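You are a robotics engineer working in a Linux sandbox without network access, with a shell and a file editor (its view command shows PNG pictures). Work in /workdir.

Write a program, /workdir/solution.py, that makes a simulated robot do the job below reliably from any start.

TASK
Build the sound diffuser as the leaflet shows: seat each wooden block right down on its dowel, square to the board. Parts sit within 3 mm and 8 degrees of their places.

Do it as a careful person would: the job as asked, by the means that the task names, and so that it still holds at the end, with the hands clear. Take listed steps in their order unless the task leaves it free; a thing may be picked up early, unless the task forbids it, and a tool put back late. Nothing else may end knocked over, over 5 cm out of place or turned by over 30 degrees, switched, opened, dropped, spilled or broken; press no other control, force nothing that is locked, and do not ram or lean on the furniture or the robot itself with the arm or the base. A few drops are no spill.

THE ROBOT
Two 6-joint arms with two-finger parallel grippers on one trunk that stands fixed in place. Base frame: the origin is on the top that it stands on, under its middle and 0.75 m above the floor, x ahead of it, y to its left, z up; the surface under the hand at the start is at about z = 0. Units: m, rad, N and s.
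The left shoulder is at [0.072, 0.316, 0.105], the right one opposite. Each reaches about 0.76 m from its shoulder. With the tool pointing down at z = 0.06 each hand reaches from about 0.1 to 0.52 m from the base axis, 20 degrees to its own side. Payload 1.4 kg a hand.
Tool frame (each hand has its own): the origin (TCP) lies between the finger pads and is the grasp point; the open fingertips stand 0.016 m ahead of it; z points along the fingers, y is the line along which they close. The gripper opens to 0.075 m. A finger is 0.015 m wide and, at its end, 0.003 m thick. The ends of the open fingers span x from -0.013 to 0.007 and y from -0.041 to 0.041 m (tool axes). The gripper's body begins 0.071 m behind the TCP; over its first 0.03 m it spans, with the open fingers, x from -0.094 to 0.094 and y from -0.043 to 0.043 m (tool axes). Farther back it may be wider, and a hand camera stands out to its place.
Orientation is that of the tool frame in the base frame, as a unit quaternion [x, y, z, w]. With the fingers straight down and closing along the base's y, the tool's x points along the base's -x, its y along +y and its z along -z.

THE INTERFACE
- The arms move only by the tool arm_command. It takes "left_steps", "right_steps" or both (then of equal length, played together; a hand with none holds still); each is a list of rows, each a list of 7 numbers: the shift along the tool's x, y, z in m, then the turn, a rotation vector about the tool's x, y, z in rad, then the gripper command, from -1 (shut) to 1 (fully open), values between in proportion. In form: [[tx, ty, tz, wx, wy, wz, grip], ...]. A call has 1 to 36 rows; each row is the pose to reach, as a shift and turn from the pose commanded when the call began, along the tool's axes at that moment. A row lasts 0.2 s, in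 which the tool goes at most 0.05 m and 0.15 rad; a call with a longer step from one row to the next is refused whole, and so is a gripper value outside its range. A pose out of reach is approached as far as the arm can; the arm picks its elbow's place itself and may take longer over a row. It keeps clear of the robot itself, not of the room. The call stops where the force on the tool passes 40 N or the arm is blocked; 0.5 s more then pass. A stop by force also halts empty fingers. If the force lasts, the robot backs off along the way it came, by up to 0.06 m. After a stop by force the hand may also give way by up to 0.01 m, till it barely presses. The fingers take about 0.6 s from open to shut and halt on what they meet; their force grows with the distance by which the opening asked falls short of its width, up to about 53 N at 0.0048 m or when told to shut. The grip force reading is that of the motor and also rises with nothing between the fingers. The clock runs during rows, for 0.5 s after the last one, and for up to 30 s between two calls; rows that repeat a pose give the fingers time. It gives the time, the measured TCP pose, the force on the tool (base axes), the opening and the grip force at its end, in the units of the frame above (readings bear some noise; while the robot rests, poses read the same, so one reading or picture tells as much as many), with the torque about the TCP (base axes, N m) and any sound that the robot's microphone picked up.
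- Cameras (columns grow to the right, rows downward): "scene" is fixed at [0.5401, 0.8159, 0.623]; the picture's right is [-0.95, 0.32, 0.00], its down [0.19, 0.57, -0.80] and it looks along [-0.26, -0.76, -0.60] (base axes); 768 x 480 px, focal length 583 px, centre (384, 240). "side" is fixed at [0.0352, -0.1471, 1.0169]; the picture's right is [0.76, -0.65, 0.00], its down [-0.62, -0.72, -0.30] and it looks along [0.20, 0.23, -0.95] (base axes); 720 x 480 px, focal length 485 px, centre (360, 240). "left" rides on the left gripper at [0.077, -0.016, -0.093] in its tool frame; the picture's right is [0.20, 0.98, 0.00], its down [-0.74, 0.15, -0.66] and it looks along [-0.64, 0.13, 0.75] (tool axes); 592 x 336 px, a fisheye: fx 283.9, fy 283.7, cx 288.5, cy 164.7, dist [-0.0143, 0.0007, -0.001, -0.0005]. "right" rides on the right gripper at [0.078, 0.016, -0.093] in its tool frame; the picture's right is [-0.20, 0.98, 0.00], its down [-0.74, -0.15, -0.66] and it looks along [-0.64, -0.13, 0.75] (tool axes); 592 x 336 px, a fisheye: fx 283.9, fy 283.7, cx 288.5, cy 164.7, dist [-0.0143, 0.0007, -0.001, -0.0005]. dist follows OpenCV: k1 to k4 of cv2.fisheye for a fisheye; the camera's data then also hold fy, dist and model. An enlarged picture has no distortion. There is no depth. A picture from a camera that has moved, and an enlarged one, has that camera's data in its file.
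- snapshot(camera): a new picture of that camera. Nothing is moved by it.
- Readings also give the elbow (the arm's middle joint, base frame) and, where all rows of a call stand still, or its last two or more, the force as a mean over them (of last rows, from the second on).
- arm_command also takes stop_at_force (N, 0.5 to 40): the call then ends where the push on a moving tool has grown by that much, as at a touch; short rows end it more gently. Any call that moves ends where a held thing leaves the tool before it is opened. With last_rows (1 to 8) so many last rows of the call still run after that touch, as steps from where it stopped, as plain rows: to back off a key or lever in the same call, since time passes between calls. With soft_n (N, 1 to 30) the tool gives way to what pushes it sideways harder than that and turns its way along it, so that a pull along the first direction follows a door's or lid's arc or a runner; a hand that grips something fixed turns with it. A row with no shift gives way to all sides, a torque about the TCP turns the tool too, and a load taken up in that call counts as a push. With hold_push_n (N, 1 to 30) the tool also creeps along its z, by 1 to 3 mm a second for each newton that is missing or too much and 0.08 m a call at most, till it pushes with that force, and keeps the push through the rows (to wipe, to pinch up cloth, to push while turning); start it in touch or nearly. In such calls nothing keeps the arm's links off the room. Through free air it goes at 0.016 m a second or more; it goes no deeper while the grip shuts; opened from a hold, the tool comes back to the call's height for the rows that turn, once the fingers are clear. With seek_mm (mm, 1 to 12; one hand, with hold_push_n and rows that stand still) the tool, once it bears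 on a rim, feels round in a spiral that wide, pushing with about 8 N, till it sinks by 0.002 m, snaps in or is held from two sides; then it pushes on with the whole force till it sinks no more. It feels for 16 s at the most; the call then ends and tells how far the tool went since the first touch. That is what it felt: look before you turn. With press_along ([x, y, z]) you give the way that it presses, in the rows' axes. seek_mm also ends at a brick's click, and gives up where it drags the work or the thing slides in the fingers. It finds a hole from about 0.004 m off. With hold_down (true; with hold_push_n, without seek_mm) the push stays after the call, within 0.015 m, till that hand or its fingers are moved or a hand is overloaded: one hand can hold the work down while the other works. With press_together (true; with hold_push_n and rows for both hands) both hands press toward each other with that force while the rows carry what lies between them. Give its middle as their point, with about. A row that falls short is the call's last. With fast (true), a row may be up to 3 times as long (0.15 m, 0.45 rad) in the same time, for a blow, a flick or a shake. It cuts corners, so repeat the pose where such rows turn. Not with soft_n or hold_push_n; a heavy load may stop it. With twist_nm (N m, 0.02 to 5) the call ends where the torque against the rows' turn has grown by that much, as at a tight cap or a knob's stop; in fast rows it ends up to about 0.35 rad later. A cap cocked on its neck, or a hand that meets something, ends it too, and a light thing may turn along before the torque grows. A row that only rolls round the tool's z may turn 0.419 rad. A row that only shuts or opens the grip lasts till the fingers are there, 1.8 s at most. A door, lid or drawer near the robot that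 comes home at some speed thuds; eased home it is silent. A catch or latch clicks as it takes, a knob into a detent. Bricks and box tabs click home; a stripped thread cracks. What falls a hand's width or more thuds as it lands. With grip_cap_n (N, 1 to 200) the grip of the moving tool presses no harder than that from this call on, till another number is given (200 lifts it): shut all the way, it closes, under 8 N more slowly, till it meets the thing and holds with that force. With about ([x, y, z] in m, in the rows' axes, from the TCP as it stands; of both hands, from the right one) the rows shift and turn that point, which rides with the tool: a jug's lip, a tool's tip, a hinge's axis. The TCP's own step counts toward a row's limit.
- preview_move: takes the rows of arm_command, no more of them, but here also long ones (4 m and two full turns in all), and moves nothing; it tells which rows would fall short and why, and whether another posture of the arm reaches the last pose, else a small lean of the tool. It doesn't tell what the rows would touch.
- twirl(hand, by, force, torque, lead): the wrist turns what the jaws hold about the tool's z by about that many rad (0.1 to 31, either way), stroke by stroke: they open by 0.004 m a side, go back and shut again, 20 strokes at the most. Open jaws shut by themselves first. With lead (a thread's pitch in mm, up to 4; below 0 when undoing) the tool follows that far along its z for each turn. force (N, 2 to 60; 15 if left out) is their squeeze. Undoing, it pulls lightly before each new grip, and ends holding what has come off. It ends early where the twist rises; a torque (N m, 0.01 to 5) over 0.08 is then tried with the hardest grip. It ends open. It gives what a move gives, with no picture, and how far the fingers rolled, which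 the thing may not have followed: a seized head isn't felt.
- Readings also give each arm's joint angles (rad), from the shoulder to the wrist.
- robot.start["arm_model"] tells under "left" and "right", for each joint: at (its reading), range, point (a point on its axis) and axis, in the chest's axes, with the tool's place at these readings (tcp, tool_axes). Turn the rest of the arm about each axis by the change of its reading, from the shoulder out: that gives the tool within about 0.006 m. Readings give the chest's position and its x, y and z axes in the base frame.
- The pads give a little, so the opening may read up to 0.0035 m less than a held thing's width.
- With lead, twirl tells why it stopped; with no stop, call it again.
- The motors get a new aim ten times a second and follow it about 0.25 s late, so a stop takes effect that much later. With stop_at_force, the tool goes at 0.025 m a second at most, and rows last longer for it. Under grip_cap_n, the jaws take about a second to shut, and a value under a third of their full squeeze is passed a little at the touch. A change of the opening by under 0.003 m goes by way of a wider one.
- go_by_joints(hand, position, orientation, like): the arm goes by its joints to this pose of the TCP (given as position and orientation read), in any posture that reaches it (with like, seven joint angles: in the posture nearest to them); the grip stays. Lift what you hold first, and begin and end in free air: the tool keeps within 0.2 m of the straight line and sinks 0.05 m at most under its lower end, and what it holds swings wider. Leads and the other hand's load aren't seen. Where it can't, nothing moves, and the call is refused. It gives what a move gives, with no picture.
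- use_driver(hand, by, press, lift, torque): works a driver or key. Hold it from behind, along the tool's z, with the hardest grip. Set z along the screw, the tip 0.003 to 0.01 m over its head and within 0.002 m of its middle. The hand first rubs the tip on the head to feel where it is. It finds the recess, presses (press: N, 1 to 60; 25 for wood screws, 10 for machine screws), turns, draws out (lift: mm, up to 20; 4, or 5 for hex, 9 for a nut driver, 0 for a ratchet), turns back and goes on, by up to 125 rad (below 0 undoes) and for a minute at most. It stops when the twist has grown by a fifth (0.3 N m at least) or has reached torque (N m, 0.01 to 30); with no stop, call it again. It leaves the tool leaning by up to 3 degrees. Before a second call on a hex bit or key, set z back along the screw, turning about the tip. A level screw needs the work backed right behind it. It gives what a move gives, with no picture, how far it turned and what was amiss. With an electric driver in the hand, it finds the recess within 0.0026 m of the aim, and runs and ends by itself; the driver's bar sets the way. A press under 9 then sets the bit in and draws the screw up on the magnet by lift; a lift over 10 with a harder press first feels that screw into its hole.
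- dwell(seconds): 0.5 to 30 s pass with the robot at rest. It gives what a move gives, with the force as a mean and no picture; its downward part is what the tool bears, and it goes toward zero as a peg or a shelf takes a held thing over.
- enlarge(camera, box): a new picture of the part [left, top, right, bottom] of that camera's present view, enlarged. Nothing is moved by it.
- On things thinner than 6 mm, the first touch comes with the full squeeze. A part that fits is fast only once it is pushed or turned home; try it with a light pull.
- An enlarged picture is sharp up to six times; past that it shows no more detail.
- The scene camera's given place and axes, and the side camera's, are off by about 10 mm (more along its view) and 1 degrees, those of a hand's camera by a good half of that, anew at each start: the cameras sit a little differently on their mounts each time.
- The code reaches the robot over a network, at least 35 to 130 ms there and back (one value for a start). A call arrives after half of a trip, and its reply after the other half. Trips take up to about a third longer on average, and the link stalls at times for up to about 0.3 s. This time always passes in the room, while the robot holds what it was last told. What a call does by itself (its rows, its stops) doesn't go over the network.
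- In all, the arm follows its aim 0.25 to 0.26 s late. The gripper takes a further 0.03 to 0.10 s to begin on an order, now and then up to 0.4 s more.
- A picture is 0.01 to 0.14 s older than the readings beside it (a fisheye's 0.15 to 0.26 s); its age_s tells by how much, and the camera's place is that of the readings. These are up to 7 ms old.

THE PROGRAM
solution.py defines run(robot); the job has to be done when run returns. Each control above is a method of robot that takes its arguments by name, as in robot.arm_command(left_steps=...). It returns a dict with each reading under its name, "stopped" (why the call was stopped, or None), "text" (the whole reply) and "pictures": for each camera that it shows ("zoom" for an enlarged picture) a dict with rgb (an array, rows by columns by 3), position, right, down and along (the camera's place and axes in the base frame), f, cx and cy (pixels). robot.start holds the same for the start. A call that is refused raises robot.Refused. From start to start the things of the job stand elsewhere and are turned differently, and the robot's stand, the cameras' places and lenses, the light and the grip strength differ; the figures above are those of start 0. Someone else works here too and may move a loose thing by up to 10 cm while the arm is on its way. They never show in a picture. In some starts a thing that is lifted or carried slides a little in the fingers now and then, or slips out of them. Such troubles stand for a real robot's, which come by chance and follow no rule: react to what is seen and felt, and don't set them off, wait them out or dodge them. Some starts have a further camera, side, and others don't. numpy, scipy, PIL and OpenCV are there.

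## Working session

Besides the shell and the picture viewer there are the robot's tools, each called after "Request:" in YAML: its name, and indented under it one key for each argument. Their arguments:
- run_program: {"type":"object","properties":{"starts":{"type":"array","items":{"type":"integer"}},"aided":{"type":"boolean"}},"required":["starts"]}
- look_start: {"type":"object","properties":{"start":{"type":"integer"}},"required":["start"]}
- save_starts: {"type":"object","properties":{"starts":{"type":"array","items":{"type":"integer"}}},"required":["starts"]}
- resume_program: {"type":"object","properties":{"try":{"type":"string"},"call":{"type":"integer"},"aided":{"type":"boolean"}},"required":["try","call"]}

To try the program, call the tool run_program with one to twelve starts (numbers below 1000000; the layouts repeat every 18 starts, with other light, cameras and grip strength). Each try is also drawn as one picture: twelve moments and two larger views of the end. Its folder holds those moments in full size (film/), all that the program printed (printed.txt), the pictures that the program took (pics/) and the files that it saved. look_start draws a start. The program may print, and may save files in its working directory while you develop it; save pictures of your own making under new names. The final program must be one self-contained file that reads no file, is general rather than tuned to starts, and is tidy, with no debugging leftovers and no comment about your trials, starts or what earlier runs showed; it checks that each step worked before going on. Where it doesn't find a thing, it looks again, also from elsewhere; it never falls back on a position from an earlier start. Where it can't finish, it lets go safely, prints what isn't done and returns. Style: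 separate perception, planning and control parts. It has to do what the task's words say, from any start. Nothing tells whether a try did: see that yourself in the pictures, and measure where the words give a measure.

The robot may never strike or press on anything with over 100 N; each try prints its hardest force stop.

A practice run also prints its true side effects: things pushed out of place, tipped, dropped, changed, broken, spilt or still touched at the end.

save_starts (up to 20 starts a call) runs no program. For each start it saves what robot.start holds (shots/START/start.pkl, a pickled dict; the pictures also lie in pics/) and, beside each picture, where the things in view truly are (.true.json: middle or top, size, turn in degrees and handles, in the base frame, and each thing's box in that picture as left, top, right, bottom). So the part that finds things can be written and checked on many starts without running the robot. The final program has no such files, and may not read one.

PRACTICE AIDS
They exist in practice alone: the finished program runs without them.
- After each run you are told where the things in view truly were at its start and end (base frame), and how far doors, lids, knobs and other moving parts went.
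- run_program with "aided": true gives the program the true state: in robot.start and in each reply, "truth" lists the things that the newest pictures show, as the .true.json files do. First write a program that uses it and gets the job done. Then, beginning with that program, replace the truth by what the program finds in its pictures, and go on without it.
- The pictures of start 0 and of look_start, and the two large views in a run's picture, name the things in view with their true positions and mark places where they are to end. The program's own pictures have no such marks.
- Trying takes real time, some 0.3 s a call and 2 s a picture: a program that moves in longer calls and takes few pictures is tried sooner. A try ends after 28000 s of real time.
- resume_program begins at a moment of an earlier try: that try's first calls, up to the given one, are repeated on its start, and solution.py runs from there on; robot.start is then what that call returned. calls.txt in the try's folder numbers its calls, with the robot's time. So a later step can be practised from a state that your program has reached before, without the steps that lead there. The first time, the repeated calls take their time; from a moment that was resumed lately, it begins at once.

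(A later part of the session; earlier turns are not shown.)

```bash
cd /workdir && cat parts/40_planning.py parts/45_choosing.py
```

```text
# ======================================================================================
# Planning: grips, ways through the room, and places to look from
# ======================================================================================

PAD = np.array([-0.001, 0.0, 0.007])  # the middle of what the pads touch, in the tool frame
PAD_DEPTH = 0.009  # so far below a block's top the fingertips stay over the next shorter kind
TILTS = np.radians([-30, -20, -10, 0, 10, 18, 26, 34, 41, 47])
FINGERS_DOWN = np.diag([-1.0, 1.0, -1.0])
QUARTERS = frame(turn(np.outer(np.arange(4) * np.pi / 2, UP)))
OPEN, AJAR = 0.058, 0.049
HOVER, LIFT = 0.05, 0.025
TURRET = np.array([0.045, 0.045, 0.07])  # half the size of a box round an arm's foot
DOWEL_CLEAR = DOWEL_TOP - BOARD_TOP + 0.005  # so far above its seat a block passes over the dowel


def pointing(position, heading, tilt):
    """The tool with its fingers down, then tilted so that their tips lead in the heading's direction."""
    return frame(turn(UP * heading) @ turn([0, -tilt, 0]) @ FINGERS_DOWN, position)


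def grips_on(block):
    """The tool's poses in the block's frame, by attitude and quarter turn: from above for a block that
    stands, else from all round with the camera to either side."""
    if block.stands:
        tools = [pointing(UP * (block.length / 2 - PAD_DEPTH), 0, tilt) for tilt in TILTS]
    else:
        inner = block.half - 0.011
        tools = [pointing(np.zeros(3), 0, tilt) @ upright(np.zeros(3), roll)
                 for tilt in np.linspace(0, np.pi, 25) for roll in (0, np.pi)]
        tools = [shifted(tool, np.clip(-0.1 * tool[:3, 2], -inner, inner)) for tool in tools]
    return QUARTERS @ np.array(tools)[:, None] @ frame(position=-PAD)


def backed(tool, distance):
    return tool @ upright(-UP * distance)


def crowding(clearance, wanted):
    return (np.maximum(wanted - clearance, 0) / wanted) ** 2


class Space:
    """The room as one arm finds it, with a given opening and load."""

    def __init__(self, room, arm, opening, load=None, grip=None, without=(), other_balls=()):
        self.room, self.arm = room, arm
        self.shape = gripper_balls(opening, SIDES[arm.side])
        if load is not None:
            skin = carry(inverse(grip), box_skin(load.half))
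            self.shape = np.vstack([self.shape, np.column_stack([skin, np.zeros(len(skin))])])
        self.turrets = [(upright([*each.linkage.base, TURRET[2]]), TURRET) for each in (arm, arm.other)]
        self.boxes = room.boxes(*without) + self.turrets
        self.boxes += [(upright(ball[:3]), np.full(3, 0.8 * ball[3])) for ball in other_balls if ball[3] > 0.025]

    def clearances(self, angles):
        """For each posture: the gap to the known things and the table, and the gap to what is known less
        well, which is the clutter and how near the robot lets the gripper come to its upper arm and the turrets."""
        tools, joints, _ = self.arm.linkage.forward(angles)
        upper_arm = balls_along(joints[:, 1], joints[:, 2], 8, 0.063)[:, :, None]
        bulk = self.shape[self.shape[:, 3] > 0.012]
        own_gaps = np.linalg.norm(carry(tools, bulk[:, :3])[:, None] - upper_arm[..., :3], axis=3)
        own_gaps -= bulk[:, 3] + upper_arm[..., 3]
        tools = nudged(tools, self.arm.calibration.error(angles))
        forearm = balls_along(joints[:, 2], joints[:, 3], 5, 0.045)
        points = np.concatenate([carry(tools, self.shape[:, :3]), forearm[..., :3]], 1)
        radii = np.broadcast_to(np.r_[self.shape[:, 3], forearm[0, :, 3]], points.shape[:2])
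        gaps = np.minimum(points[..., 2] - radii, 0.04)
        for pose, half in self.boxes:
            reach = np.abs(pose[:3, :3]) @ half + 0.04
            near = np.ones(gaps.shape, bool)
            for axis in range(3):
                near &= np.abs(points[..., axis] - pose[axis, 3]) < reach[axis] + radii
            if near.any():
                gaps[near] = np.minimum(gaps[near], box_distance(pose, half, points[near]) - radii[near])
        vague = np.min([box_distance(*box, points) - 0.02 for box in self.turrets]
                       + [self.room.vague_distance(points)], axis=0)
        return gaps.min(1), np.minimum((vague - radii).min(1), own_gaps.min((1, 2)))

    def postures(self, tools):
        return self.arm.linkage.solve(self.arm.calibration.read(tools))

    def strain(self, tools, wanted=0.012, least=0.001):
        """How unwelcome each pose of the tool is; infinite where it cannot be taken."""
        angles = self.postures(tools.reshape(-1, 4, 4))
        slack = self.arm.linkage.slack(angles)
        strain = np.full(len(angles), np.inf)
        able = slack > 0.03
        if able.any():
            gap, clutter_gap = self.clearances(angles[able])
            strain[able] = np.where(gap < least, np.inf, 2 * crowding(slack[able], 0.15) + 2 * crowding(gap, wanted)
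                                    + np.minimum(crowding(clutter_gap, 0.015), 6))
        blame = np.zeros(len(angles))
        for mishap in self.arm.mishaps:
            twists = twist_between(mishap, tools.reshape(-1, 4, 4)) / np.repeat([0.03, 0.4], 3)
            blame += np.exp(-(twists ** 2).sum(1))
        return np.where(blame > self.arm.patience, np.inf, strain + 3 * blame).reshape(tools.shape[:-2])

    def toll(self, start, end, length, least):
        gap, clutter_gap = self.clearances(start + np.outer(np.linspace(0, 1, int(length / 0.012) + 3), end - start))
        if gap.min() < least:
            return np.inf
        return length * (25 * crowding(gap, 0.022).mean() + 6 * crowding(clutter_gap, 0.02).mean())

    def waypoints(self, ends):
        """Free postures above the two ends of a way, and some all round."""
        chance = np.random.default_rng(0)
        found = []
        for tool in nudged(self.arm.linkage.forward(ends)[0], self.arm.calibration.error(ends)):
            outward = unit(np.r_[tool[:2, 3] - self.arm.linkage.base, 0])
            twists = [np.r_[UP * rise, np.cross(outward, UP) * tilt]
                      for rise in (0.03, 0.06, 0.09, 0.12, 0.15) for tilt in (0, 0.25, 0.5)]
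            twists += [np.r_[chance.uniform([-0.07, -0.07, 0.01], [0.07, 0.07, 0.16]),
                             np.cross(outward, UP) * chance.uniform(0, 0.6)] for _ in range(16)]
            found.append(self.postures(nudged(tool, np.array(twists))))
        found.append(self.postures(np.array([
            pointing([*self.arm.linkage.base + out * np.array([np.cos(way), np.sin(way)]), height], way, 0.65)
            for way in np.arange(-1.6, 1.7, 0.4) for out, height in ((0.24, 0.27), (0.36, 0.25))])))
        found = np.vstack(found)
        found = found[self.arm.linkage.slack(found) > 0.04]
        return found[self.clearances(found)[0] > 0.008]

    def routes(self, start, goal):
        """Lists of postures that lead from one to the other, straight in the joints between them, best first."""
        ends = np.array([start, goal])
        least = min(0.005, self.clearances(ends)[0].min() - 0.001)
        nodes = np.vstack([ends, self.waypoints(ends)])
        lengths = np.linalg.norm((nodes[:, None] - nodes) * [0.35, 0.35, 0.3, 0.2, 0.15, 0.1], axis=2)
        costs, tried = 1.3 * lengths + 0.08, np.zeros(lengths.shape, bool)
        for attempt in range(400):
            usable = np.where(tried | (attempt % 80 < 79), costs, np.inf)
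            totals, previous = dijkstra(usable, indices=1, return_predecessors=True)
            if np.isinf(totals[0]):
                continue
            path = [0]
            while path[-1] != 1:
                path.append(previous[path[-1]])
            untried = [(a, b) for a, b in zip(path, path[1:]) if not tried[a, b]]
            if not untried:
                yield nodes[path]
                costs[path[:-1], path[1:]] = costs[path[1:], path[:-1]] = np.inf
                costs[path[1:-1]] += 1
            for a, b in untried:
                tried[a, b] = tried[b, a] = True
                costs[a, b] = costs[b, a] = lengths[a, b] + 0.05 + self.toll(nodes[a], nodes[b], lengths[a, b], least)


def high_postures(arm):
    """A spread of postures well above the table, on the arm's own side, with the camera looking down."""
    linkage = arm.linkage
    angles = np.random.default_rng(0).uniform(*(linkage.limits + [0.12, -0.12]).T, (60000, 6))
    tools = np.concatenate([linkage.forward(some)[0] for some in np.array_split(angles, 12)])
    x, y, z = tools[:, :3, 3].T
    out = np.linalg.norm(tools[:, :2, 3] - linkage.base, axis=1)
    return angles[(x > 0.14) & (x < 0.42) & (y * SIDES[arm.side] > 0) & (out > 0.16) & (out < 0.4) & (z > 0.18)
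                  & (z < 0.33) & (tools[:, 2, 2] < -0.35) & ((tools @ arm.mount)[:, 2, 2] < -0.3)
                  & (linkage.slack(angles) > 0.1) & (np.abs(angles[:, 0]) < 1.7)]


def viewpoints(room, arm, points, count):
    """Postures from which the hand's camera together sees the points best."""
    need = np.ones(len(points))
    gap, clutter_gap = Space(room, arm, OPEN).clearances(arm.lookouts)
    angles = arm.lookouts[(gap > 0.035) & (clutter_gap > 0.03)]
    cameras = nudged(arm.linkage.forward(angles)[0], arm.calibration.error(angles)) @ arm.mount
    local = carry(inverse(cameras), points)
    distance = np.linalg.norm(local, axis=2)
    steep = (cameras[:, None, 2, 3] - points[:, 2]) / distance
    worth = arm.blank.shows(arm.blank.pixels(local), 20) * steep * np.minimum(0.33 / distance, 1)
    worth *= np.exp(-0.04 * np.linalg.norm(angles - arm.angles, axis=1))[:, None]
    chosen = []
    for _ in range(min(count, len(angles))):
        best = (worth @ need).argmax()
        chosen.append(angles[best])
        need *= 1 - 0.75 * worth[best]
        worth[np.linalg.norm(cameras[:, :3, 3] - cameras[best, :3, 3], axis=1) < 0.05] = 0
    return chosen


# ======================================================================================
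# Planning: which block goes where next, and in which hand
# ======================================================================================

DETOUR = 5.0  # the strain that is worth setting a block down and gripping it anew
TILT_STRAINS = 0.5 * ((TILTS[:, None] - 0.3) / 0.4) ** 2
MIDDLE = np.array([0.24, 0.0])  # a part of the table that both hands reach well


def gap_to(block, poses, others):
    """The gap between a block at each of these poses and the nearest of some other blocks."""
    points = carry(poses, box_skin(block.half))
    return np.min([box_distance(other.pose, other.half, points).min(1) for other in others]
                  + [np.ones(len(poses))], axis=0)


def way_in(room, block, cell):
    """Three shifts from a seat: a roomy gate, a stop beside the neighbours, and a stop right over it; or None.

    The block comes down a little aside, away from its neighbours, as low as they let it.
    """
    seat = room.board.seat(cell, block.length)
    neighbours = [other for other in room.blocks if other is not block and norm(other.pose[:2, 3] - seat[:2, 3]) < 0.09]
    if gap_to(block, seat[None], neighbours)[0] < -0.004:
        return None
    rises = np.arange(DOWEL_CLEAR, 0.13, 0.005)
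    options = []
    for x, y in itertools.product((-1, 0, 1), repeat=2):
        aside = seat[:3, :3] @ [x, y, 0]
        near, far = (gap_to(block, shifted(seat, np.outer(rises, UP) + size * aside), neighbours)
                     for size in (0.004, 0.012))
        stop = max(np.flatnonzero(near < 0.0045), default=-1) + 1
        roomy = [(k, 0.012) for k in range(stop + 3, len(rises)) if (far[stop:] > 0.0045).all() and far[k] > 0.011]
        roomy += [(k, 0.004) for k in range(stop + 3, len(rises)) if near[k] > 0.011]
        if roomy:
            gate, size = min(roomy)
            options.append((3 * stop + gate + 0.1 * norm(aside), rises[gate] * UP + size * aside,
                            rises[stop] * UP + 0.004 * aside, rises[stop] * UP))
    return min(options, key=lambda option: option[0])[1:] if options else None


class Move:
    """One block taken by one hand and set down again, on a cell of the board or on the table."""

    def __init__(self, strain, arm, block, grip, goal, cell=None):
        self.strain, self.arm, self.block, self.grip, self.goal, self.cell = strain, arm, block, grip, goal, cell


def easiest(moves):
    return min((move for move in moves if np.isfinite(move.strain)), key=lambda move: move.strain, default=None)


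class Chooser:
    """Weighs grips for taking and for setting down. Strains come as arrays by attitude and quarter turn."""

    def __init__(self, room, arms):
        self.room, self.arms = room, arms

    def handling(self, arm, tools, *without):
        """The strain of coming to each of these poses, and of lifting a block from it."""
        stops = [tools, backed(tools, HOVER / 2), backed(tools, HOVER), shifted(tools, UP * LIFT)]
        space = Space(self.room, arm, OPEN, without=without)
        return np.max([space.strain(stop, least=0.002) for stop in stops], axis=0)

    def taking(self, arm, block, pose, *without):
        strain = self.handling(arm, pose @ grips_on(block), block, *without)
        return strain + TILT_STRAINS if block.stands else strain

    def can_take(self, block, *without):
        return any(np.isfinite(self.taking(arm, block, block.pose, *without).min()) for arm in self.arms)

    def seating(self, arm, block, cell):
        tools, shifts = self.room.board.seat(cell, block.length) @ grips_on(block), way_in(self.room, block, cell)
        if shifts is None:
            return np.full(tools.shape[:2], np.inf)
        stops = [tools, backed(tools, HOVER / 2)] + [shifted(tools, shift) for shift in shifts]
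        return Space(self.room, arm, AJAR, without=(block,)).strain(np.array(stops), wanted=0.009).max(0) + TILT_STRAINS

    @staticmethod
    def join(arm, block, taking, setting, goal, cell=None):
        """The least strained move with one attitude at both ends."""
        total = taking.min(1) + setting.min(1)
        attitude = total.argmin()
        quarter = taking[attitude].argmin()
        goal = goal @ QUARTERS[setting[attitude].argmin() - quarter]
        return Move(total[attitude], arm, block, grips_on(block)[attitude, quarter], goal, cell)

    def next_move(self, kind):
        """A move that stands a fallen block up, seats one of this kind, or gets one nearer to that; or None."""
        for block in self.room.loose():
            move = None if block.stands else self.righting(block)
            if move is not None:
                return move
        move = self.seating_move([block for block in self.room.loose(kind) if block.stands], self.room.open_cells(kind))
        return move or self.making_room([block for block in self.room.loose(kind) if not self.can_take(block)])

    def seating_move(self, blocks, cells):
        """The first move of the easiest way to share these blocks out to these cells; or None."""
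        if not blocks:
            return None
        taking = {(arm, block): self.taking(arm, block, block.pose) for arm in self.arms for block in blocks}
        seating = {(arm, cell): self.seating(arm, blocks[0], cell) for arm in self.arms for cell in cells}
        moves = {(block, cell): min((self.join(arm, block, taking[arm, block], seating[arm, cell],
                                               self.room.board.seat(cell, block.length), cell) for arm in self.arms),
                                    key=lambda move: move.strain) for block in blocks for cell in cells}
        pairs = min((list(zip(blocks, order)) for order in itertools.permutations(cells)),
                    key=lambda pairs: sum(min(moves[pair].strain, 2 * DETOUR) for pair in pairs))
        for block, cell in sorted(pairs, key=lambda pair: (moves[pair].strain > DETOUR, pair[1][0])):
            options = [moves[block, cell]]
            if options[0].strain > DETOUR:
                options += self.relays(block, taking, {arm: seating[arm, cell] for arm in self.arms})
            if easiest(options):
                return easiest(options)
        return None

    def spots(self, block, near, count, room=0.045):
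        """Places on the table with so much room round them, a spread of those nearest to a point."""
        places = table_grid(0.02, (0.14, 0.46, -0.45, 0.55)).reshape(-1, 3) + UP * 0.01
        gaps = np.min([box_distance(*box, places) for box in self.room.boxes(block)]
                      + [self.room.vague_distance(places) - 0.015], axis=0)
        worth = 3 * np.minimum(gaps, room + 0.035) - np.linalg.norm(places[:, :2] - near, axis=1)
        worth[gaps < room] = -np.inf
        found = []
        while len(found) < count and np.isfinite(worth.max()):
            found.append(places[worth.argmax(), :2])
            worth[np.linalg.norm(places[:, :2] - found[-1], axis=1) < 0.05] = -np.inf
        return found

    def standing_poses(self, block, near, count, yaws=(0, np.pi / 4)):
        return [upright([*spot, block.length / 2], yaw) for spot in self.spots(block, near, count) for yaw in yaws]

    def resting_poses(self, block, near):
        """Free poses for the block on the table, standing and lying, turned every way."""
        yaws = np.arange(12) * np.pi / 6
        lying = [upright([*spot, WIDTH / 2], yaw) @ frame(turn([0, np.pi / 2, 0]))
                 for spot in self.spots(block, near, 6, norm(block.half[1:]) + 0.017) for yaw in yaws]
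        return np.array(self.standing_poses(block, near, 8, yaws) + lying).reshape(-1, 4, 4)

    def righting(self, block):
        """A move that stands a fallen block on the table, or lays it so that a hand then can; or None."""
        grips, rests = grips_on(block), self.resting_poses(block, (MIDDLE + block.pose[:2, 3]) / 2)
        standing = rests[:, 2, 2] > 0.5
        if not standing.any():
            return None
        setting = {arm: np.array([self.handling(arm, rests @ grip, block) for grip in grips[:, 0]])
                   for arm in self.arms}
        onward = np.min([strain + strain[:, standing].min(1, keepdims=True) for strain in setting.values()],
                        axis=(0, 1))
        onward = np.where(standing, 0, onward + 2.0)
        moves = []
        for arm in self.arms:
            taking = self.taking(arm, block, block.pose)
            total = taking.min(1, keepdims=True) + setting[arm] + onward
            attitude, rest = np.unravel_index(total.argmin(), total.shape)
            quarter = taking[attitude].argmin()
            moves.append(Move(total.min(), arm, block, grips[attitude, quarter], rests[rest] @ QUARTERS[-quarter]))
        return easiest(moves)

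    def setting_down(self, arm):
        """A move that puts the held block on the table as it is gripped, standing if it can be; or None."""
        rests = self.resting_poses(arm.held, (arm.pose[:2, 3] + arm.linkage.base) / 2 + [0.05, 0])
        if not len(rests):
            return None
        goals = (rests[:, None] @ QUARTERS).reshape(-1, 4, 4)
        strains = self.handling(arm, goals @ arm.grip) + DETOUR * (goals[:, 2, 2] < 0.5)
        strains += np.linalg.norm(goals[:, :2, 3] - arm.pose[:2, 3], axis=1)
        return easiest([Move(strains.min(), arm, arm.held, arm.grip, goals[strains.argmin()])])

    def relays(self, block, taking, seating):
        """Moves to spots on the table from which a hand can then seat the block."""
        moves = []
        for spot in self.standing_poses(block, MIDDLE, 8):
            there = {arm: self.taking(arm, block, spot) for arm in self.arms}
            onward = min((there[arm].min(1) + seating[arm].min(1)).min() for arm in self.arms)
            for arm in self.arms:
                moves.append(self.join(arm, block, taking[arm, block], there[arm], spot))
                moves[-1].strain += onward + 2.0
        return moves

    def making_room(self, blocks):
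        """A move that takes a standing block out of the way of one that cannot be gripped; or None."""
        moves = []
        for block, other in itertools.product(blocks, self.room.loose()):
            if (other is block or not other.stands or norm(other.pose[:2, 3] - block.pose[:2, 3]) > 0.18
                    or not self.can_take(block, other)):
                continue
            for arm in self.arms:
                taking = self.taking(arm, other, other.pose)
                moves += [self.join(arm, other, taking, self.taking(arm, other, spot), spot)
                          for spot in self.standing_poses(other, MIDDLE, 12)
                          if np.isfinite(taking.min()) and norm(spot[:2, 3] - block.pose[:2, 3]) > 0.16]
        return easiest(moves)
```

```bash
cd /workdir && cat parts/50_control.py parts/35_room.py
```

```text
# ======================================================================================
# Control: one arm with its gripper and camera
# ======================================================================================


class Setback(Exception):
    """A step did not work; the job takes stock and tries again."""


class Arm:
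    """Moves one arm to poses in the room, as its calibration says that they must be read."""

    ROW_SHIFT, ROW_TURN, CALL_ROWS = 0.035, 0.12, 26
    OUT_OF_REACH = "out of reach"

    def __init__(self, robot, side, readings):
        self.robot, self.side, self.readings = robot, side, readings
        chest = frame_of(readings["chest axes"], readings["chest position"])
        self.linkage = Linkage(readings["arm_model"][side], chest)
        self.calibration = Calibration(self.linkage)
        self.first_picture = readings["pictures"][side]
        self.mount = inverse(self.read) @ View(self.first_picture).given
        self.lookouts = high_postures(self)
        self.asked_opening = FULL_OPENING
        self.other = None
        self.aim = self.read
        self.held = self.grip = self.first_grip = None
        self.mishaps = []  # poses of the tool that were aimed at when something went wrong
        self.patience = 1.5  # a pose near more mishaps than this is not tried again

    @property
    def read(self):
        rotation = Rotation.from_quat(self.readings[self.side + "_orientation"]).as_matrix()
        return frame(rotation, self.readings[self.side + "_position"])

    @property
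    def angles(self):
        return self.linkage.solve(self.read)

    @property
    def pose(self):
        return self.calibration.true(self.read)

    @property
    def opening(self):
        return self.readings[self.side + "_grip_width"]

    @property
    def grips(self):
        return abs(self.opening - WIDTH) < 0.004

    @property
    def blank(self):
        """A view of the hand's camera that only tells which parts of it the gripper leaves free."""
        return self.view_of(self.first_picture)

    def view_of(self, picture):
        view = View(picture)
        view.pose = self.pose @ self.mount
        Fingers(self.opening).mask_in(view, self.mount, 0.0015)
        return view

    def link_balls(self, count):
        """Balls in the room that cover so many of the links: turret, upper arm and forearm."""
        _, joints, axes = self.linkage.forward(self.angles)
        foot, shoulder, elbow, wrist = np.array([[*self.linkage.base, 0.03]]), joints[:, 1], joints[:, 2], joints[:, 3]
        crook = elbow + 0.055 * unit(np.cross(wrist - elbow, axes[:, 2]))
        links = (foot, shoulder, 2), (shoulder, elbow, 6), (crook, wrist, 6)
        return np.vstack([balls_along(*link, 0.05)[0] for link in links[:count]])

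    def balls(self):
        """Balls in the room that cover the whole arm as it stands."""
        gripper = gripper_balls(self.opening, SIDES[self.side])
        gripper[:, :3] = carry(self.pose, gripper[:, :3])
        return np.vstack([gripper, self.link_balls(3)])

    def rows(self, start, poses):
        """A call's rows through these poses, their turns running on past half a circle."""
        steps = inverse(start) @ poses
        turns = turn_of(steps)
        for before, after in zip(turns, turns[1:]):
            if norm(after - before) > np.pi:
                after -= 2 * np.pi * unit(after)
        grip = np.full(len(steps), 2 * self.asked_opening / FULL_OPENING - 1)
        return {self.side + "_steps": np.column_stack([steps[:, :3, 3], turns, grip]).tolist()}

    def can_follow(self, postures):
        """Whether a way through these postures keeps clear of the robot itself, by its own reckoning."""
        lengths = np.r_[0, np.cumsum(np.linalg.norm(np.diff(postures, axis=0), axis=1))]
        along = np.linspace(0, lengths[-1], 31)[1:]
        poses = self.linkage.forward(np.column_stack([np.interp(along, lengths, joint) for joint in postures.T]))[0]
        try:
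            return "would meet" not in self.robot.preview_move(**self.rows(self.read, poses))["text"]
        except self.robot.Refused:
            return True

    def play(self, poses, **options):
        """Send rows through these poses as they are to be read. Gives the reason of a stop, if any."""
        self.aim = self.read
        for some in np.array_split(poses, -(-len(poses) // self.CALL_ROWS)):
            try:
                reply = self.robot.arm_command(**self.rows(self.aim, some), **options)
            except self.robot.Refused as refusal:
                raise Setback(f"a move of the {self.side} arm was refused: {refusal}") from refusal
            self.readings.update(reply)
            stopped = reply["stopped"] or (self.OUT_OF_REACH if self.OUT_OF_REACH in reply["text"] else None)
            self.aim = self.read if stopped else some[-1]
            if self.held is not None and not self.grips:
                raise Setback(f"the {self.held.kind} block left the {self.side} hand")
            if stopped:
                return stopped
        return None

    def follow(self, postures):
        """Go through postures in free air, easing into and out of each."""
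        poses = []
        for start, end in zip(postures, postures[1:]):
            tools = self.linkage.forward(start + np.outer(np.linspace(0, 1, 21), end - start))[0]
            steps = twist_between(tools[:-1], tools[1:]).reshape(-1, 2, 3)
            count = int(1.6 * 20 * (np.linalg.norm(steps, axis=2) / [self.ROW_SHIFT, self.ROW_TURN]).max()) + 2
            shares = (1 - np.cos(np.linspace(0, np.pi, count + 1)[1:])) / 2
            poses += list(self.linkage.forward(start + np.outer(shares, end - start))[0])
        stopped = self.play(np.array(poses + poses[-1:] * 2))
        if stopped:
            raise Setback(f"the {self.side} arm was stopped on its way: {stopped}")

    def slide(self, goal, pace=0.012, **options):
        """Go straight to a pose, `pace` metres a row. Gives the reason of a stop, if any."""
        start = self.pose
        twist = twist_between(start, goal)
        count = int(max(norm(twist[:3]), 0.2 * norm(twist[3:])) / pace) + 1
        poses = self.calibration.read(between(start, goal, np.arange(1, count + 1) / count))
        return self.play(np.concatenate([poses, poses[[-1, -1]]]), **options)

    def miss(self, goal, point):
        """How far a point of the tool's frame is from where the goal puts it, height counting less
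        and every degree of the tool's turn as half a millimetre."""
        pose = self.pose
        shift = (carry(pose, point) - carry(goal, point)) * [1, 1, 0.4]
        return max(norm(shift), 0.03 * norm(twist_between(pose, goal)[3:]))

    def settle(self, goal, within, point=PAD):
        """Take out by the readings what the joints' friction left of the way."""
        for _ in range(5):
            miss = self.miss(goal, point)
            if miss < within:
                return
            stopped = self.slide(between(self.pose, goal, [0.75 if miss < 0.002 else 1.0])[0])
            if stopped == self.OUT_OF_REACH:
                return
            if stopped:
                raise Setback(f"the {self.side} hand met something: {stopped}")

    def relax(self):
        """Take back what was commanded beyond the thing that the tool bears on."""
        self.play(np.array([self.read @ inverse(self.aim) @ self.read]))

    def set_opening(self, opening):
        self.asked_opening = opening
        self.play(np.array([self.read] * 3))


# ======================================================================================
# Perception: the room as a whole
# ======================================================================================

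# The robot's own body between the arms, as boxes: the trunk, and the foot and the pole of its mast.
TRUNK = ((upright([-0.1, 0, 0.04]), np.array([0.11, 0.25, 0.05])),
         (upright([0, 0, 0.025]), np.array([0.045, 0.045, 0.025])),
         (upright([-0.03, 0, 0.3]), np.array([0.05, 0.025, 0.3])))


class Clutter:
    """Whatever else stands on the table: the space behind which too few pictures show the bare table."""

    STEP, HEIGHT = 0.01, 0.155

    def __init__(self):
        self.places = table_grid(self.STEP)[:, :, None] + np.outer(np.arange(0, self.HEIGHT + 0.06, self.STEP), UP)
        self.free = self.places[..., 2] > self.HEIGHT
        self.field = None
        self.settle([])

    def carve(self, views, bodies):
        looks, clear = np.zeros((2, *self.free.shape))
        solids = [carry(pose, box_corners(half)) for pose, half in (body.boxes[0] for body in bodies)]
        for view in views:
            rough = cv2.morphologyEx(np.log(view.smooth + 15), cv2.MORPH_GRADIENT, np.ones((3, 3))).max(2) > 0.22
            bare = cv2.erode(view.colours["table"] * ~rough, np.ones((2, 2)))
            pixels = view.project(self.places)
            shown = view.shows(pixels, 1) & (sample(view.cover(map(view.local, solids), 2), pixels) == 0)
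            looks += shown
            clear += shown & (sample(bare, pixels) > 127)
        self.free |= (clear > 0.3 * looks) | (clear > 3) & (self.places[..., 2] > 0)
        self.settle(bodies)

    def settle(self, bodies):
        """Leave out the known bodies, specks and what would float, and measure the distances to the rest."""
        for body in bodies:
            self.free |= (box_distance(*body.boxes[0], self.places[:, :, 1]) < body.surround)[..., None]
        heights = np.logical_and.accumulate(~self.free, axis=2).sum(2)
        patches = ndimage.label(heights, np.ones((3, 3)))[0]
        heights = ndimage.grey_closing(heights * (np.bincount(patches.ravel()) > 3)[patches], 3)
        standing = np.arange(self.free.shape[2]) < heights[..., None]
        self.field = (ndimage.distance_transform_edt(~standing) - ndimage.distance_transform_edt(standing)) * self.STEP

    def distance(self, points):
        at = (points - self.places[0, 0, 0]) / self.STEP
        above = np.maximum(points[..., 2] - self.places[0, 0, -1, 2], 0)
        return ndimage.map_coordinates(self.field, np.moveaxis(at, -1, 0), order=1, mode="nearest") + above


class Room:
    """The board and the blocks, kept up to date from pictures; those in a hand are only counted."""

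    SUREST = doubt([0.0005, 0.0005, 0.0002], [0.2, 0.2, 0.6])

    def __init__(self):
        self.board, self.blocks, self.carried, self.clutter = None, [], [], Clutter()

    def hand_out(self, block):
        self.blocks.remove(block)
        self.carried.append(block)
        block.proven, block.searches = True, 0

    def take_back(self, block):
        self.carried.remove(block)
        self.blocks.append(block)

    def bodies(self, *without):
        """The board and the blocks whose places are known."""
        blocks = [block for block in self.blocks if not block.lost and block not in without]
        return blocks if self.board is None else [self.board, *blocks]

    def boxes(self, *without):
        return [box for body in self.bodies(*without) + self.lost() for box in body.boxes] + list(TRUNK)

    def loose(self, kind=None):
        return [block for block in self.blocks if block.cell is None and not block.lost and kind in (None, block.kind)]

    def seated(self):
        return {block.cell: block for block in self.blocks if block.cell is not None}

    def lost(self):
        return [block for block in self.blocks if block.lost]

    def missing(self):
        """The kinds of which fewer blocks are known than the leaflet uses."""
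        known = [block.kind for block in self.blocks + self.carried]
        return [kind for kind in LENGTHS if known.count(kind) < sum(row.count(kind) for row in PLAN)]

    def in_doubt(self, kind):
        return kind in self.missing() or not all(block.proven for block in self.loose(kind))

    def forget_unproven(self, kind):
        self.blocks = [block for block in self.blocks if block.proven or block.kind != kind]

    def open_cells(self, kind):
        return [cell for cell in CELLS if PLAN[cell[0]][cell[1]] == kind and cell not in self.seated()]

    def crooked(self):
        """The seated blocks that are not right down or not square to the board."""
        return [block for block in self.seated().values() if block.foot[2] > BOARD_TOP + 0.0025
                or abs(off_square(yaw_of(block.pose) - yaw_of(self.board.pose))) > np.radians(5)]

    def vague_distance(self, points):
        """How far points are from the clutter, and from where a lost block may now be."""
        distances = [box_distance(upright(block.pose[:3, 3] * [1, 1, 0]), np.array([0.12, 0.12, block.length]), points)
                     for block in self.lost()]
        return np.min([self.clutter.distance(points)] + distances, axis=0)

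    def locate(self, view, covariance, believed=None, reaches=(12, 7, 4, 2.5)):
        """Fit a view to the room, and the blocks with it. Gives the view's covariance, or None."""
        blocks = [block for block in self.blocks if not block.lost and view.shows(view.project(block.skin)).any()]
        former = {thing: thing.pose for thing in [view, *blocks]}
        free = {view: covariance, **{block: block.doubt for block in blocks}}
        edges = fit(view, [self.board, *blocks], free, reaches=reaches, believed=believed)
        confirmed = 0
        for body in edges.bodies:
            count, share = edges.support(body)
            confirmed += count * (share > 0.6)
            if body is not self.board and (count < 8 or share <= 0.6):
                body.pose = former.pop(body)
        if confirmed < 12 or confirmed < 0.35 * len(edges.owner):
            for thing, pose in former.items():
                thing.pose = pose
            return None
        for block in blocks:
            if block in former:
                block.doubt = np.diag(np.minimum(np.diag(block.doubt), np.diag(edges.doubts[block] + self.SUREST)))
        return edges.doubts[view]

    def review(self, view):
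        """Mark the blocks that a located view should show and does not, and see if one was only moved aside."""
        for block in self.blocks:
            if view.f * WIDTH / norm(block.pose[:3, 3] - view.eye) > 16 and (block.proven or not block.lost):
                in_sight, share, colour = evidence(view, block, self.bodies(block))
                if in_sight > 0.4 and share > 0.7 and colour > 0.4:
                    block.lost = False
                    self.check_way_up(view, block)
                elif in_sight > 0.4 and share < (0.55 if colour < 0.15 else 0.35):
                    block.lost = True
        for block in self.lost():
            if block.proven and block.stands:
                for found in find_blocks(view, self.bodies(), [block.kind]):
                    if block.lost and norm(found.pose[:3, 3] - block.pose[:3, 3]) < 0.12:
                        block.pose, block.doubt, block.lost, block.proven = found.pose, found.doubt, False, False

    def check_way_up(self, view, block):
        if np.isfinite(block.way_up):
            block.way_up += hole_evidence(view, block, self.bodies(block))
        if block.way_up < 0:
            block.pose, block.way_up = block.pose @ frame(turn([np.pi, 0, 0])), -block.way_up

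    def seek(self, views, points):
        """Look round some points for the lost and missing blocks, however they may lie."""
        area = np.column_stack([points.min(0), points.max(0)])[:2].ravel()
        for kind in LENGTHS:
            while kind in self.missing() + [block.kind for block in self.lost()]:
                block = find_strayed(views, kind, self.bodies(), area)
                if block is None:
                    break
                for view in views:
                    self.check_way_up(view, block)
                self.enter(block)

    def enter(self, found):
        """Take a block that was found for the nearest lost one of its kind, or for one that was missing."""
        gaps = {block: norm(block.pose[:3, 3] - found.pose[:3, 3]) for block in self.lost() if block.kind == found.kind}
        if gaps:
            block = min(gaps, key=lambda block: (block.cell is not None and gaps[block] > 0.003, gaps[block]))
            block.lost = False
            if block.cell is None or gaps[block] > 0.003:
                block.pose, block.doubt, block.way_up = found.pose, found.doubt, found.way_up
                block.cell, block.proven = None, False
        else:
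            self.blocks.append(found)
            self.clutter.settle(self.bodies())

    def collect(self, views):
        """Find the blocks in located views, and keep those that the views together bear out best."""
        for view in views:
            self.blocks += find_blocks(view, self.bodies())
        for _ in range(2):
            for view in views:
                self.locate(view, doubt(0.002, 0.3), reaches=(6, 4, 2.5))
        credits = {block: sum(credit(view, block, self.bodies(block)) for view in views) for block in self.blocks}
        self.blocks = []
        for block in sorted(credits, key=credits.get, reverse=True):
            if credits[block] > 0 and block.kind in self.missing():
                self.blocks.append(block)
        self.clutter.carve(views, self.bodies())
```

```bash
cd /workdir && cat parts/37_eyes.py; cat dev/debug.py; cat tmp/both.py; cat dev/build.sh
```

```text
# ======================================================================================
# Perception at work: taking the pictures
# ======================================================================================


class Eyes:
    """Takes pictures, locates them in the room and learns from them."""

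    def __init__(self, robot, room, arms):
        self.robot, self.room, self.arms = robot, room, arms
        self.fixed = {name: picture for name, picture in robot.start["pictures"].items() if name not in SIDES}
        self.tones, self.corrections = {}, {}

    def hand_view(self, arm):
        reply = self.robot.snapshot(camera=arm.side)
        arm.readings.update(reply)
        view = arm.view_of(reply["pictures"][arm.side])
        view.mask_balls(arm.other.balls(), 0.015)
        view.mask_balls(arm.link_balls(2), -0.005)
        return view

    def fixed_view(self, name, points):
        """A picture from a fixed camera, enlarged to some points; or None if it does not see them."""
        whole = View(self.fixed[name])
        pixels = whole.project(points)
        pixels = pixels[whole.shows(pixels)]
        if len(pixels) < 2:
            return None
        zoom = np.clip((whole.size / (np.ptp(pixels, axis=0) + 30)).min(), 1, 6)
        corner = np.clip((pixels.min(0) + pixels.max(0) - whole.size / zoom) / 2, 0, whole.size * (1 - 1 / zoom))
        box = np.r_[corner, corner + whole.size / zoom].astype(int).tolist()
        view = View(self.robot.enlarge(camera=name, box=box)["pictures"]["zoom"])
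        view.pose = self.corrections.get(name, np.eye(4)) @ view.given
        for arm in self.arms:
            view.mask_balls(arm.balls(), 0.015)
        return view

    def locate_fixed(self, name, view, start=None):
        """Locate a fixed camera's view, and keep how far that camera is from its given place."""
        believed = self.corrections.get(name, np.eye(4)) @ view.given
        view.pose = believed if start is None else start
        if start is None and name not in self.corrections:
            align(view, self.room.bodies(), 0.05)
        if self.room.locate(view, doubt(0.015, 1.5), believed) is None:
            view.pose = believed
        else:
            self.corrections[name] = view.pose @ inverse(view.given)

    def locate_hand(self, arm, view, read, start=None):
        """Locate a hand's view that was taken at this reading, and teach the arm's calibration."""
        before = arm.calibration.arrive(arm.linkage.solve(read))
        tool = arm.calibration.true(read)
        believed = tool @ arm.mount
        to_camera = lever(believed[:3, 3] - tool[:3, 3])
        view.pose = believed if start is None else start
        after = self.room.locate(view, to_camera @ before @ to_camera.T, believed)
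        if after is None and start is None:
            align(view, self.room.bodies(), np.clip(3 * np.sqrt(np.diag(before)[3:].max()), 0.03, 0.12))
            after = self.room.locate(view, to_camera @ before @ to_camera.T, believed)
        if after is None:
            view.pose = believed
            return False
        back = np.linalg.inv(to_camera)
        arm.calibration.learn(before, back @ after @ back.T, twist_between(tool, view.pose @ inverse(arm.mount)))
        return True

    def measure_load(self, arm, view):
        """Bring the grip up to date, seeing whether the block has slid in the fingers, and mask the block."""
        block, tool, others = arm.held, view.pose @ inverse(arm.mount), self.room.bodies()
        block.pose, pinch = tool @ inverse(arm.first_grip), tool @ upright(PAD)
        spread = doubt([0.0004, 0.0008, 0.0004], [0.5, 0.1, 0.5])
        slid = find_slide(view, block, pinch, others)
        if slid is not None:
            block.pose, spread = slid, doubt(0.0007, 0.5)
        to_block = lever(block.pose[:3, 3] - pinch[:3, 3]) @ block_diag(tool[:3, :3], tool[:3, :3])
        edges = fit(view, [block], {block: to_block @ spread @ to_block.T}, others, (4, 2.5), bevel_play=0.0014)
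        count, share = edges.support()
        measured = count > 15 and share > 0.55
        if measured:
            arm.grip = inverse(block.pose) @ tool
            arm.first_grip = arm.first_grip if slid is None else arm.grip
        block.pose = tool @ inverse(arm.grip)
        view.mask([view.local(carry(block.pose, box_corners(block.half)))], 4)
        return measured

    def look(self, arm):
        """One picture from a hand: its load, its own place and the blocks in sight are brought up to date."""
        view = self.hand_view(arm)
        classify(view, self.tones[arm.side])
        if arm.held is not None:
            self.measure_load(arm, view)
        located = self.locate_hand(arm, view, arm.read)
        self.room.review(view)
        return view if located else None

    def glance(self, points):
        """Check the blocks round some points with the fixed cameras. Gives the views."""
        views = []
        for name in self.corrections:
            view = self.fixed_view(name, points)
            if view is not None:
                classify(view, self.tones[name])
                self.room.locate(view, doubt(0.002, 0.15), reaches=(5, 2.5))
                self.room.review(view)
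                views.append(view)
        return views

    def take_in(self, fixed_views, hand_views):
        """Build the room from the survey: lists of (camera, view) and of (arm, reading, view)."""
        named = fixed_views + [(arm.side, view) for arm, _, view in hand_views]
        for name in {name for name, _ in named}:
            self.tones[name] = table_tone([view for camera, view in named if camera == name])
        for name, view in named:
            classify(view, self.tones[name])
        boards = {view: find_board(view) for _, view in named}
        boards = {view: pose for view, pose in boards.items() if pose is not None}
        if not boards:
            return False
        if self.room.board is None:
            x, y, yaw = np.median([[*pose[:2, 3], yaw_of(pose)] for pose in boards.values()], axis=0)
            self.room.board = Board(upright([x, y, 0], yaw))
        starts = {view: self.room.board.pose @ inverse(pose) @ view.given for view, pose in boards.items()}
        located = []
        for arm, read, view in sorted(hand_views, key=lambda entry: entry[2] not in starts):
            if self.locate_hand(arm, view, read, starts.get(view)) or any(
                    other is arm and seen in starts for other, _, seen in hand_views):
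                located.append(view)
        for name, view in sorted(fixed_views, key=lambda entry: entry[1] not in starts):
            if view in starts or name in self.corrections:
                self.locate_fixed(name, view, starts.get(view))
            if name in self.corrections:
                located.append(view)
        self.room.collect(sorted(located, key=lambda view: view.fisheye is not None))
        for name, view in reversed(fixed_views):
            self.locate_fixed(name, view)
        for arm, read, view in hand_views:
            self.locate_hand(arm, view, read, view.pose)
        return True


# ---------------------------------------------------------------- development hooks
import os, pickle, time, traceback
np.set_printoptions(precision=1, suppress=True, linewidth=220)
class D:
    out = None; n = 0; pics = 0; rec = []; job = None; dir = '.'; draw = True; t = 0; truth = None
def log(*a):
    print(f'[{D.n} {D.t:.0f}s]', *a, file=D.out, flush=True)
def mm(tw): return np.r_[tw[:3] * 1000, np.degrees(tw[3:])]
def overlay(view, edges, k=2):
    im = (255 * (view.rgb[..., ::-1] / 255) ** .6).astype(np.uint8)
    im[view.masked] = im[view.masked] * .75 + np.array([40, 0, 0])
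    im = cv2.resize(im, None, fx=k, fy=k, interpolation=cv2.INTER_CUBIC)
    for px, ok in edges:
        for p, o in zip(px, ok):
            cv2.circle(im, tuple(np.rint(((p + .5) * k - .5) * 8).astype(int).tolist()), 9, (0, 255, 0) if o else (255, 0, 255), -1, cv2.LINE_AA, 3)
    return im
def marks(e):
    if not len(e.owner): return np.zeros((0, 2)), []
    e.search(3); _, g, w = e.misses(1.3)
    return e.seen()[1], (abs(g) < 1.3) & (w > 0)
def save(view, tag):
    if not D.draw: return
    room = D.job.room
    es = getattr(view, 'marks', []) + ([marks(Edges(view, room.bodies()))] if room.board else [])
    im = overlay(view, es, 2 if view.fisheye is not None else 1.5)
    cv2.putText(im, tag, (5, 20), 0, .7, (0, 255, 255), 2)
    cv2.imwrite(f'{D.dir}/dbg/{tag}.jpg', im)
class Recorder:
    def __init__(s, robot): s.robot = robot; s.start = robot.start; s.Refused = robot.Refused
    def __getattr__(s, name):
        def call(**k):
            r = getattr(s.robot, name)(**k); D.n += 1; D.t = r.get('time', D.t); D.truth = r.get('truth', D.truth)
            D.rec.append((name, k, r)); watch()
            if name == 'preview_move' and 'short' in r['text']: log('   preview', r['text'][:260])
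            if name == 'arm_command':
                h = 'left' if 'left_steps' in k else 'right'; rows = k[h + '_steps']
                o = {a: b for a, b in k.items() if 'steps' not in a}
                if r['stopped'] or VERBOSE:
                    log('   cmd', h[0], len(rows), mm(np.array(rows[-1][:6])), o, 'F', np.array(r[h + '_force']), 'w %.1f' % (1000 * r[h + '_grip_width']), r['stopped'] or '', *[l for l in r['text'].split('\n') if 'sound' in l.lower() or 'heard' in l.lower()])
            return r
        return call
VERBOSE = False
def wrap(cls, name, after=None, before=None):
    f = getattr(cls, name)
    def g(self, *a, **k):
        c = before(self, *a, **k) if before else None
        r = f(self, *a, **k)
        if after: after(self, r, c, *a, **k)
        return r
    setattr(cls, name, g)
def where(b):
    p = inverse(D.job.room.board.pose) @ b.pose; f = carry(p, -UP * b.length / 2)
    c = min(CELLS, key=lambda c: norm(CELLS[c] - f[:2]))
    ang = np.degrees([p[0, 2], p[1, 2], off_square(yaw_of(p))])
    if norm(CELLS[c] - f[:2]) < .025: return f'{b.kind}@{c} {(f - [*CELLS[c], BOARD_TOP]) * 1000} {ang}'
    return f'{b.kind} {b.foot * 1000} {ang}'
def after_look(eyes, r, c, arm, *a, **k):
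    save(D.view, f'{D.n:03d}')
    log('look', arm.side[0], 'ok' if r is not None else 'UNLOCATED', 'moved', mm(twist_between(c, arm.pose)), where(arm.held) if arm.held else '', 'lost:' + str([b.kind for b in eyes.room.blocks if b.lost]) if any(b.lost for b in eyes.room.blocks) else '')
def after_load(eyes, r, c, arm, view):
    b = arm.held
    m = view.masked; view.masked = c[1]
    view.marks = [marks(Edges(view, [b], eyes.room.bodies()))]; view.masked = m
    log('   load', r, len(view.marks[0][1]), '%.2f' % np.mean(view.marks[0][1]) if len(view.marks[0][1]) else '', 'change', mm(twist_between(inverse(c[0]), inverse(arm.grip))), 'vs plan', mm(twist_between(inverse(D.move.grip), inverse(arm.grip))))
def keep_view(eyes, r, c, *a): D.view = r
def keep_job(job, r, c, *a): D.job = job
wrap(Job, '__init__', keep_job)
wrap(Eyes, 'hand_view', keep_view)
wrap(Eyes, 'look', after_look, lambda eyes, arm, *a, **k: arm.pose)
wrap(Eyes, 'measure_load', after_load, lambda eyes, arm, view: (arm.grip, view.masked.copy()))
def before_take(job, m):
    D.move = m; log('=== TAKE', m.arm.side, where(m.block), 'tilt %.0f' % np.degrees(np.arccos(-m.grip[2, 2])), '' if m.block.stands else 'FALLEN z %s goal z %s' % (m.block.pose[:3, 2].round(2).tolist(), m.goal[:3, 2].round(2).tolist()), 'to', m.cell or m.goal[:2, 3] * 1000, 'strain %.1f' % m.strain, 'heading %.0f' % np.degrees(yaw_of(m.goal @ m.grip @ frame(FINGERS_DOWN))))
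wrap(Job, 'take', None, before_take)
wrap(Job, 'seat', lambda job, r, c, m: log('--- SEATED', where(m.block)), lambda job, m: log('--- seat', [x * 1000 for x in way_in(job.room, m.block, m.cell) or []]))
def after_in(eyes, r, c, fixed, hand):
    for i, v in enumerate([v for _, v in fixed] + [v for _, _, v in hand]): save(v, f's{D.n:03d}_{i:02d}')
    room = eyes.room
    log('board', room.board.pose[:3, 3] * 1000, 'yaw %.2f' % np.degrees(yaw_of(room.board.pose)), 'blocks', len(room.blocks), 'missing', room.missing(), 'fixed', list(eyes.corrections))
    for arm in eyes.arms: log(arm.side, 'mount', (arm.mount - inverse(frame(Rotation.from_quat(D.start[arm.side + '_orientation']).as_matrix(), D.start[arm.side + '_position'])) @ View(arm.first_picture).given)[:3, 3] * 1000, 'joints', np.degrees(arm.calibration.causes[:10]), 'base', arm.calibration.causes[10:13] * 1000, 'tool', arm.calibration.causes[16:19] * 1000)
    h = (room.clutter.field <= 0).sum(2)[::-1, ::-1]
    im = cv2.cvtColor(cv2.resize((h * 16).clip(0, 255).astype(np.uint8), None, fx=8, fy=8, interpolation=cv2.INTER_NEAREST), cv2.COLOR_GRAY2BGR)
    for b in room.bodies():
        p = carry(b.pose, box_corners(b.half))[:, :2]
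        cv2.polylines(im, [cv2.convexHull(np.column_stack([(WORK_AREA[3] - .005 - p[:, 1]) * 800, (WORK_AREA[1] - .005 - p[:, 0]) * 800]).astype(np.int32))], True, (0, 200, 0))
    cv2.imwrite(f'{D.dir}/dbg/clutter.jpg', im)
wrap(Eyes, 'take_in', after_in)
def print(*a, **k):
    if 'file' in k: return __import__('builtins').print(*a, **k)
    log('!!!', *a); __import__('builtins').print(D.n, *a)
def watch():
    for t in D.truth or []:
        if 'centre' not in t: continue
        key = t['name']; c = np.array(t['centre']); known = D.places.setdefault(key, [])
        held = [a for a in D.job.arms if a.held is not None and norm(a.pose[:3, 3] - c) < .1] if D.job else []
        if 'wooden' in key and not held and all(norm(c - k) > .003 for k in known) and D.job and D.job.room.board and not any(norm(b.pose[:3, 3] - c) < .02 for b in (D.job.room.blocks if D.job else [])):
            known.append(c); log('   truth', key, c * 1000, 'yaw', t.get('yaw'), 'tilt', t.get('tilt'))
D.places = {}
_run = run
def run(robot):
    os.makedirs(D.dir + '/dbg', exist_ok=True); D.out = open(D.dir + '/log.txt', 'w'); D.start = robot.start
    t = time.time()
    try:
        _run(Recorder(robot))
    except Exception:
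        log(traceback.format_exc()); print(traceback.format_exc()[-300:])
    finally:
        if D.job and D.job.room.board:
            for b in D.job.room.blocks: log('END', where(b), 'LOST' * b.lost)
        log('real time', round(time.time() - t), 'cpu', round(time.process_time()))
        if D.dir == '.': pickle.dump((robot.start, D.rec), open('rec.pkl', 'wb'))
D.loads = []
def dump_load(eyes, arm, view):
    held = arm.held; board = eyes.room.board.pose
    truth = [t for t in D.truth or [] if t['name'].startswith(held.kind + ' wooden')]
    D.loads.append(dict(n=D.n, side=arm.side, kind=held.kind, mount=arm.mount, opening=arm.opening, first=arm.first_grip, grip=arm.grip, plan=D.move.grip, board=board, truth=truth, tone=eyes.tones[arm.side], fresh=D.fresh, blocks=[(b.kind, b.pose) for b in eyes.room.blocks]))
    D.fresh = False
def after_look2(eyes, r, c, arm, *a, **k):
    if D.loads and D.loads[-1]['n'] == D.n: D.loads[-1].update(pose=D.view.pose, after=arm.grip, located=r is not None)
def fresh(*a): D.fresh = True
wrap(Eyes, 'measure_load', None, dump_load); wrap(Eyes, 'look', after_look2); wrap(Job, 'take', None, fresh)
_run2 = run
def run(robot):
    try: _run2(robot)
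    finally: pickle.dump(D.loads, open(D.dir + '/loads.pkl', 'wb'))

D.fallen = []
def slim(v):
    return dict(picture=v.picture, pose=v.pose, masked=np.packbits(v.masked), tone=v.tone)
_classify = classify
def classify(view, table):
    view.tone = table; _classify(view, table)
_find_strayed = find_strayed
def find_strayed(views, kind, known, area):
    t = time.process_time(); b = _find_strayed(views, kind, known, area)
    log('find_strayed', kind, len(views), 'views', '%.0fs' % (time.process_time() - t), b and (b.pose[:3, 3] * 1000, b.pose[:3, 2].round(2).tolist(), 'rests', b.rests, [round(credit(v, b, known), 2) for v in views], [round(float(hole_evidence(v, b, known)), 2) for v in views]))
    pickle.dump(dict(views=[slim(v) for v in views], kind=kind, board=known[0].pose, blocks=[(k.kind, k.pose) for k in known[1:]], area=area, found=b and b.pose, truth=[x for x in D.truth or [] if x['name'].startswith(kind + ' w')]), open(f'{D.dir}/fallen{D.n:03d}.pkl', 'wb'))
    for i, v in enumerate(views):
        v.marks = [marks(Edges(v, [b], known))] if b else []
        save(v, f'f{D.n:03d}_{i}')
    return b
wrap(Job, 'inspect', lambda job, r, c: [log('INSPECTED', where(b)) for b in job.room.blocks if b in job.room.crooked()])
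wrap(Job, 'sweep', None, lambda job: log('SWEEP', job.room.missing()))
wrap(Room, 'check_way_up', lambda room, r, c, v, b: log('   way up', b.kind, '%.2f' % b.way_up, 'FLIPPED') if c[:3, 2] @ b.pose[:3, 2] < 0 else None, lambda room, v, b: b.pose)

_follow = Arm.follow
D.chance = None; D.drops = 0; D.since = 0
def follow(arm, postures):
    if D.chance is None: D.chance = np.random.default_rng(int(abs(D.start['right_force'][0] * 10) + D.start['pictures']['scene']['rgb'].sum()))
    if arm.held is not None and D.move.cell is not None:
        D.since += 1
        if D.since >= 3 and D.drops < 5:
            D.since = 0; D.drops += 1
            _play = arm.play
            def play(poses, **o):
                del arm.play
                k = int(len(poses) * D.chance.uniform(.2, 1.0)); held = arm.held
                arm.play(poses[:max(k - 3, 1)])
                tilt = D.chance.uniform(-.3, .3); last = poses[max(k - 4, 0):k]
                last = np.array([p @ frame(turn([0, tilt * (i + 1) / len(last), 0])) for i, p in enumerate(last)])
                if held.length > .04 and arm.pose[2, 3] - held.length < .05 or arm.pose[2, 3] < .08: last = poses[max(k - 4, 0):k]
                rows = arm.rows(arm.read, last); r = rows[arm.side + '_steps']
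                r[-1][6] = r[max(len(r) - 2, 0)][6] = .35; r += [r[-1][:6] + [.35]] * 2 + [r[-1][:6] + [-1]] * 4
                arm.readings.update(arm.robot.arm_command(**rows, fast=True))
                log('@@@ DROPPED', held.kind, 'from', arm.pose[:3, 3] * 1000, 'tilt %.0f' % np.degrees(tilt))
                raise Setback('injected drop')
            arm.play = play
    _follow(arm, postures)
Arm.follow = follow

_eyes_init = Eyes.__init__
def eyes_init(eyes, robot, room, arms):
    _eyes_init(eyes, robot, room, arms)
    if int(robot.start['pictures']['scene']['rgb'].sum()) % 2:
        eyes.fixed.pop('side', None); print('side camera hidden')
Eyes.__init__ = eyes_init
#!/bin/bash
# build.sh [final]
cd /workdir
if [ "$1" = final ]; then cat parts/*.py > solution.py; else cat parts/*.py dev/debug.py $1 > solution.py; fi
python3 -m py_compile solution.py && mkdir -p tmp/bak && tar czf tmp/bak/$(date +%d%H%M%S).tgz parts dev && wc -l solution.py
```

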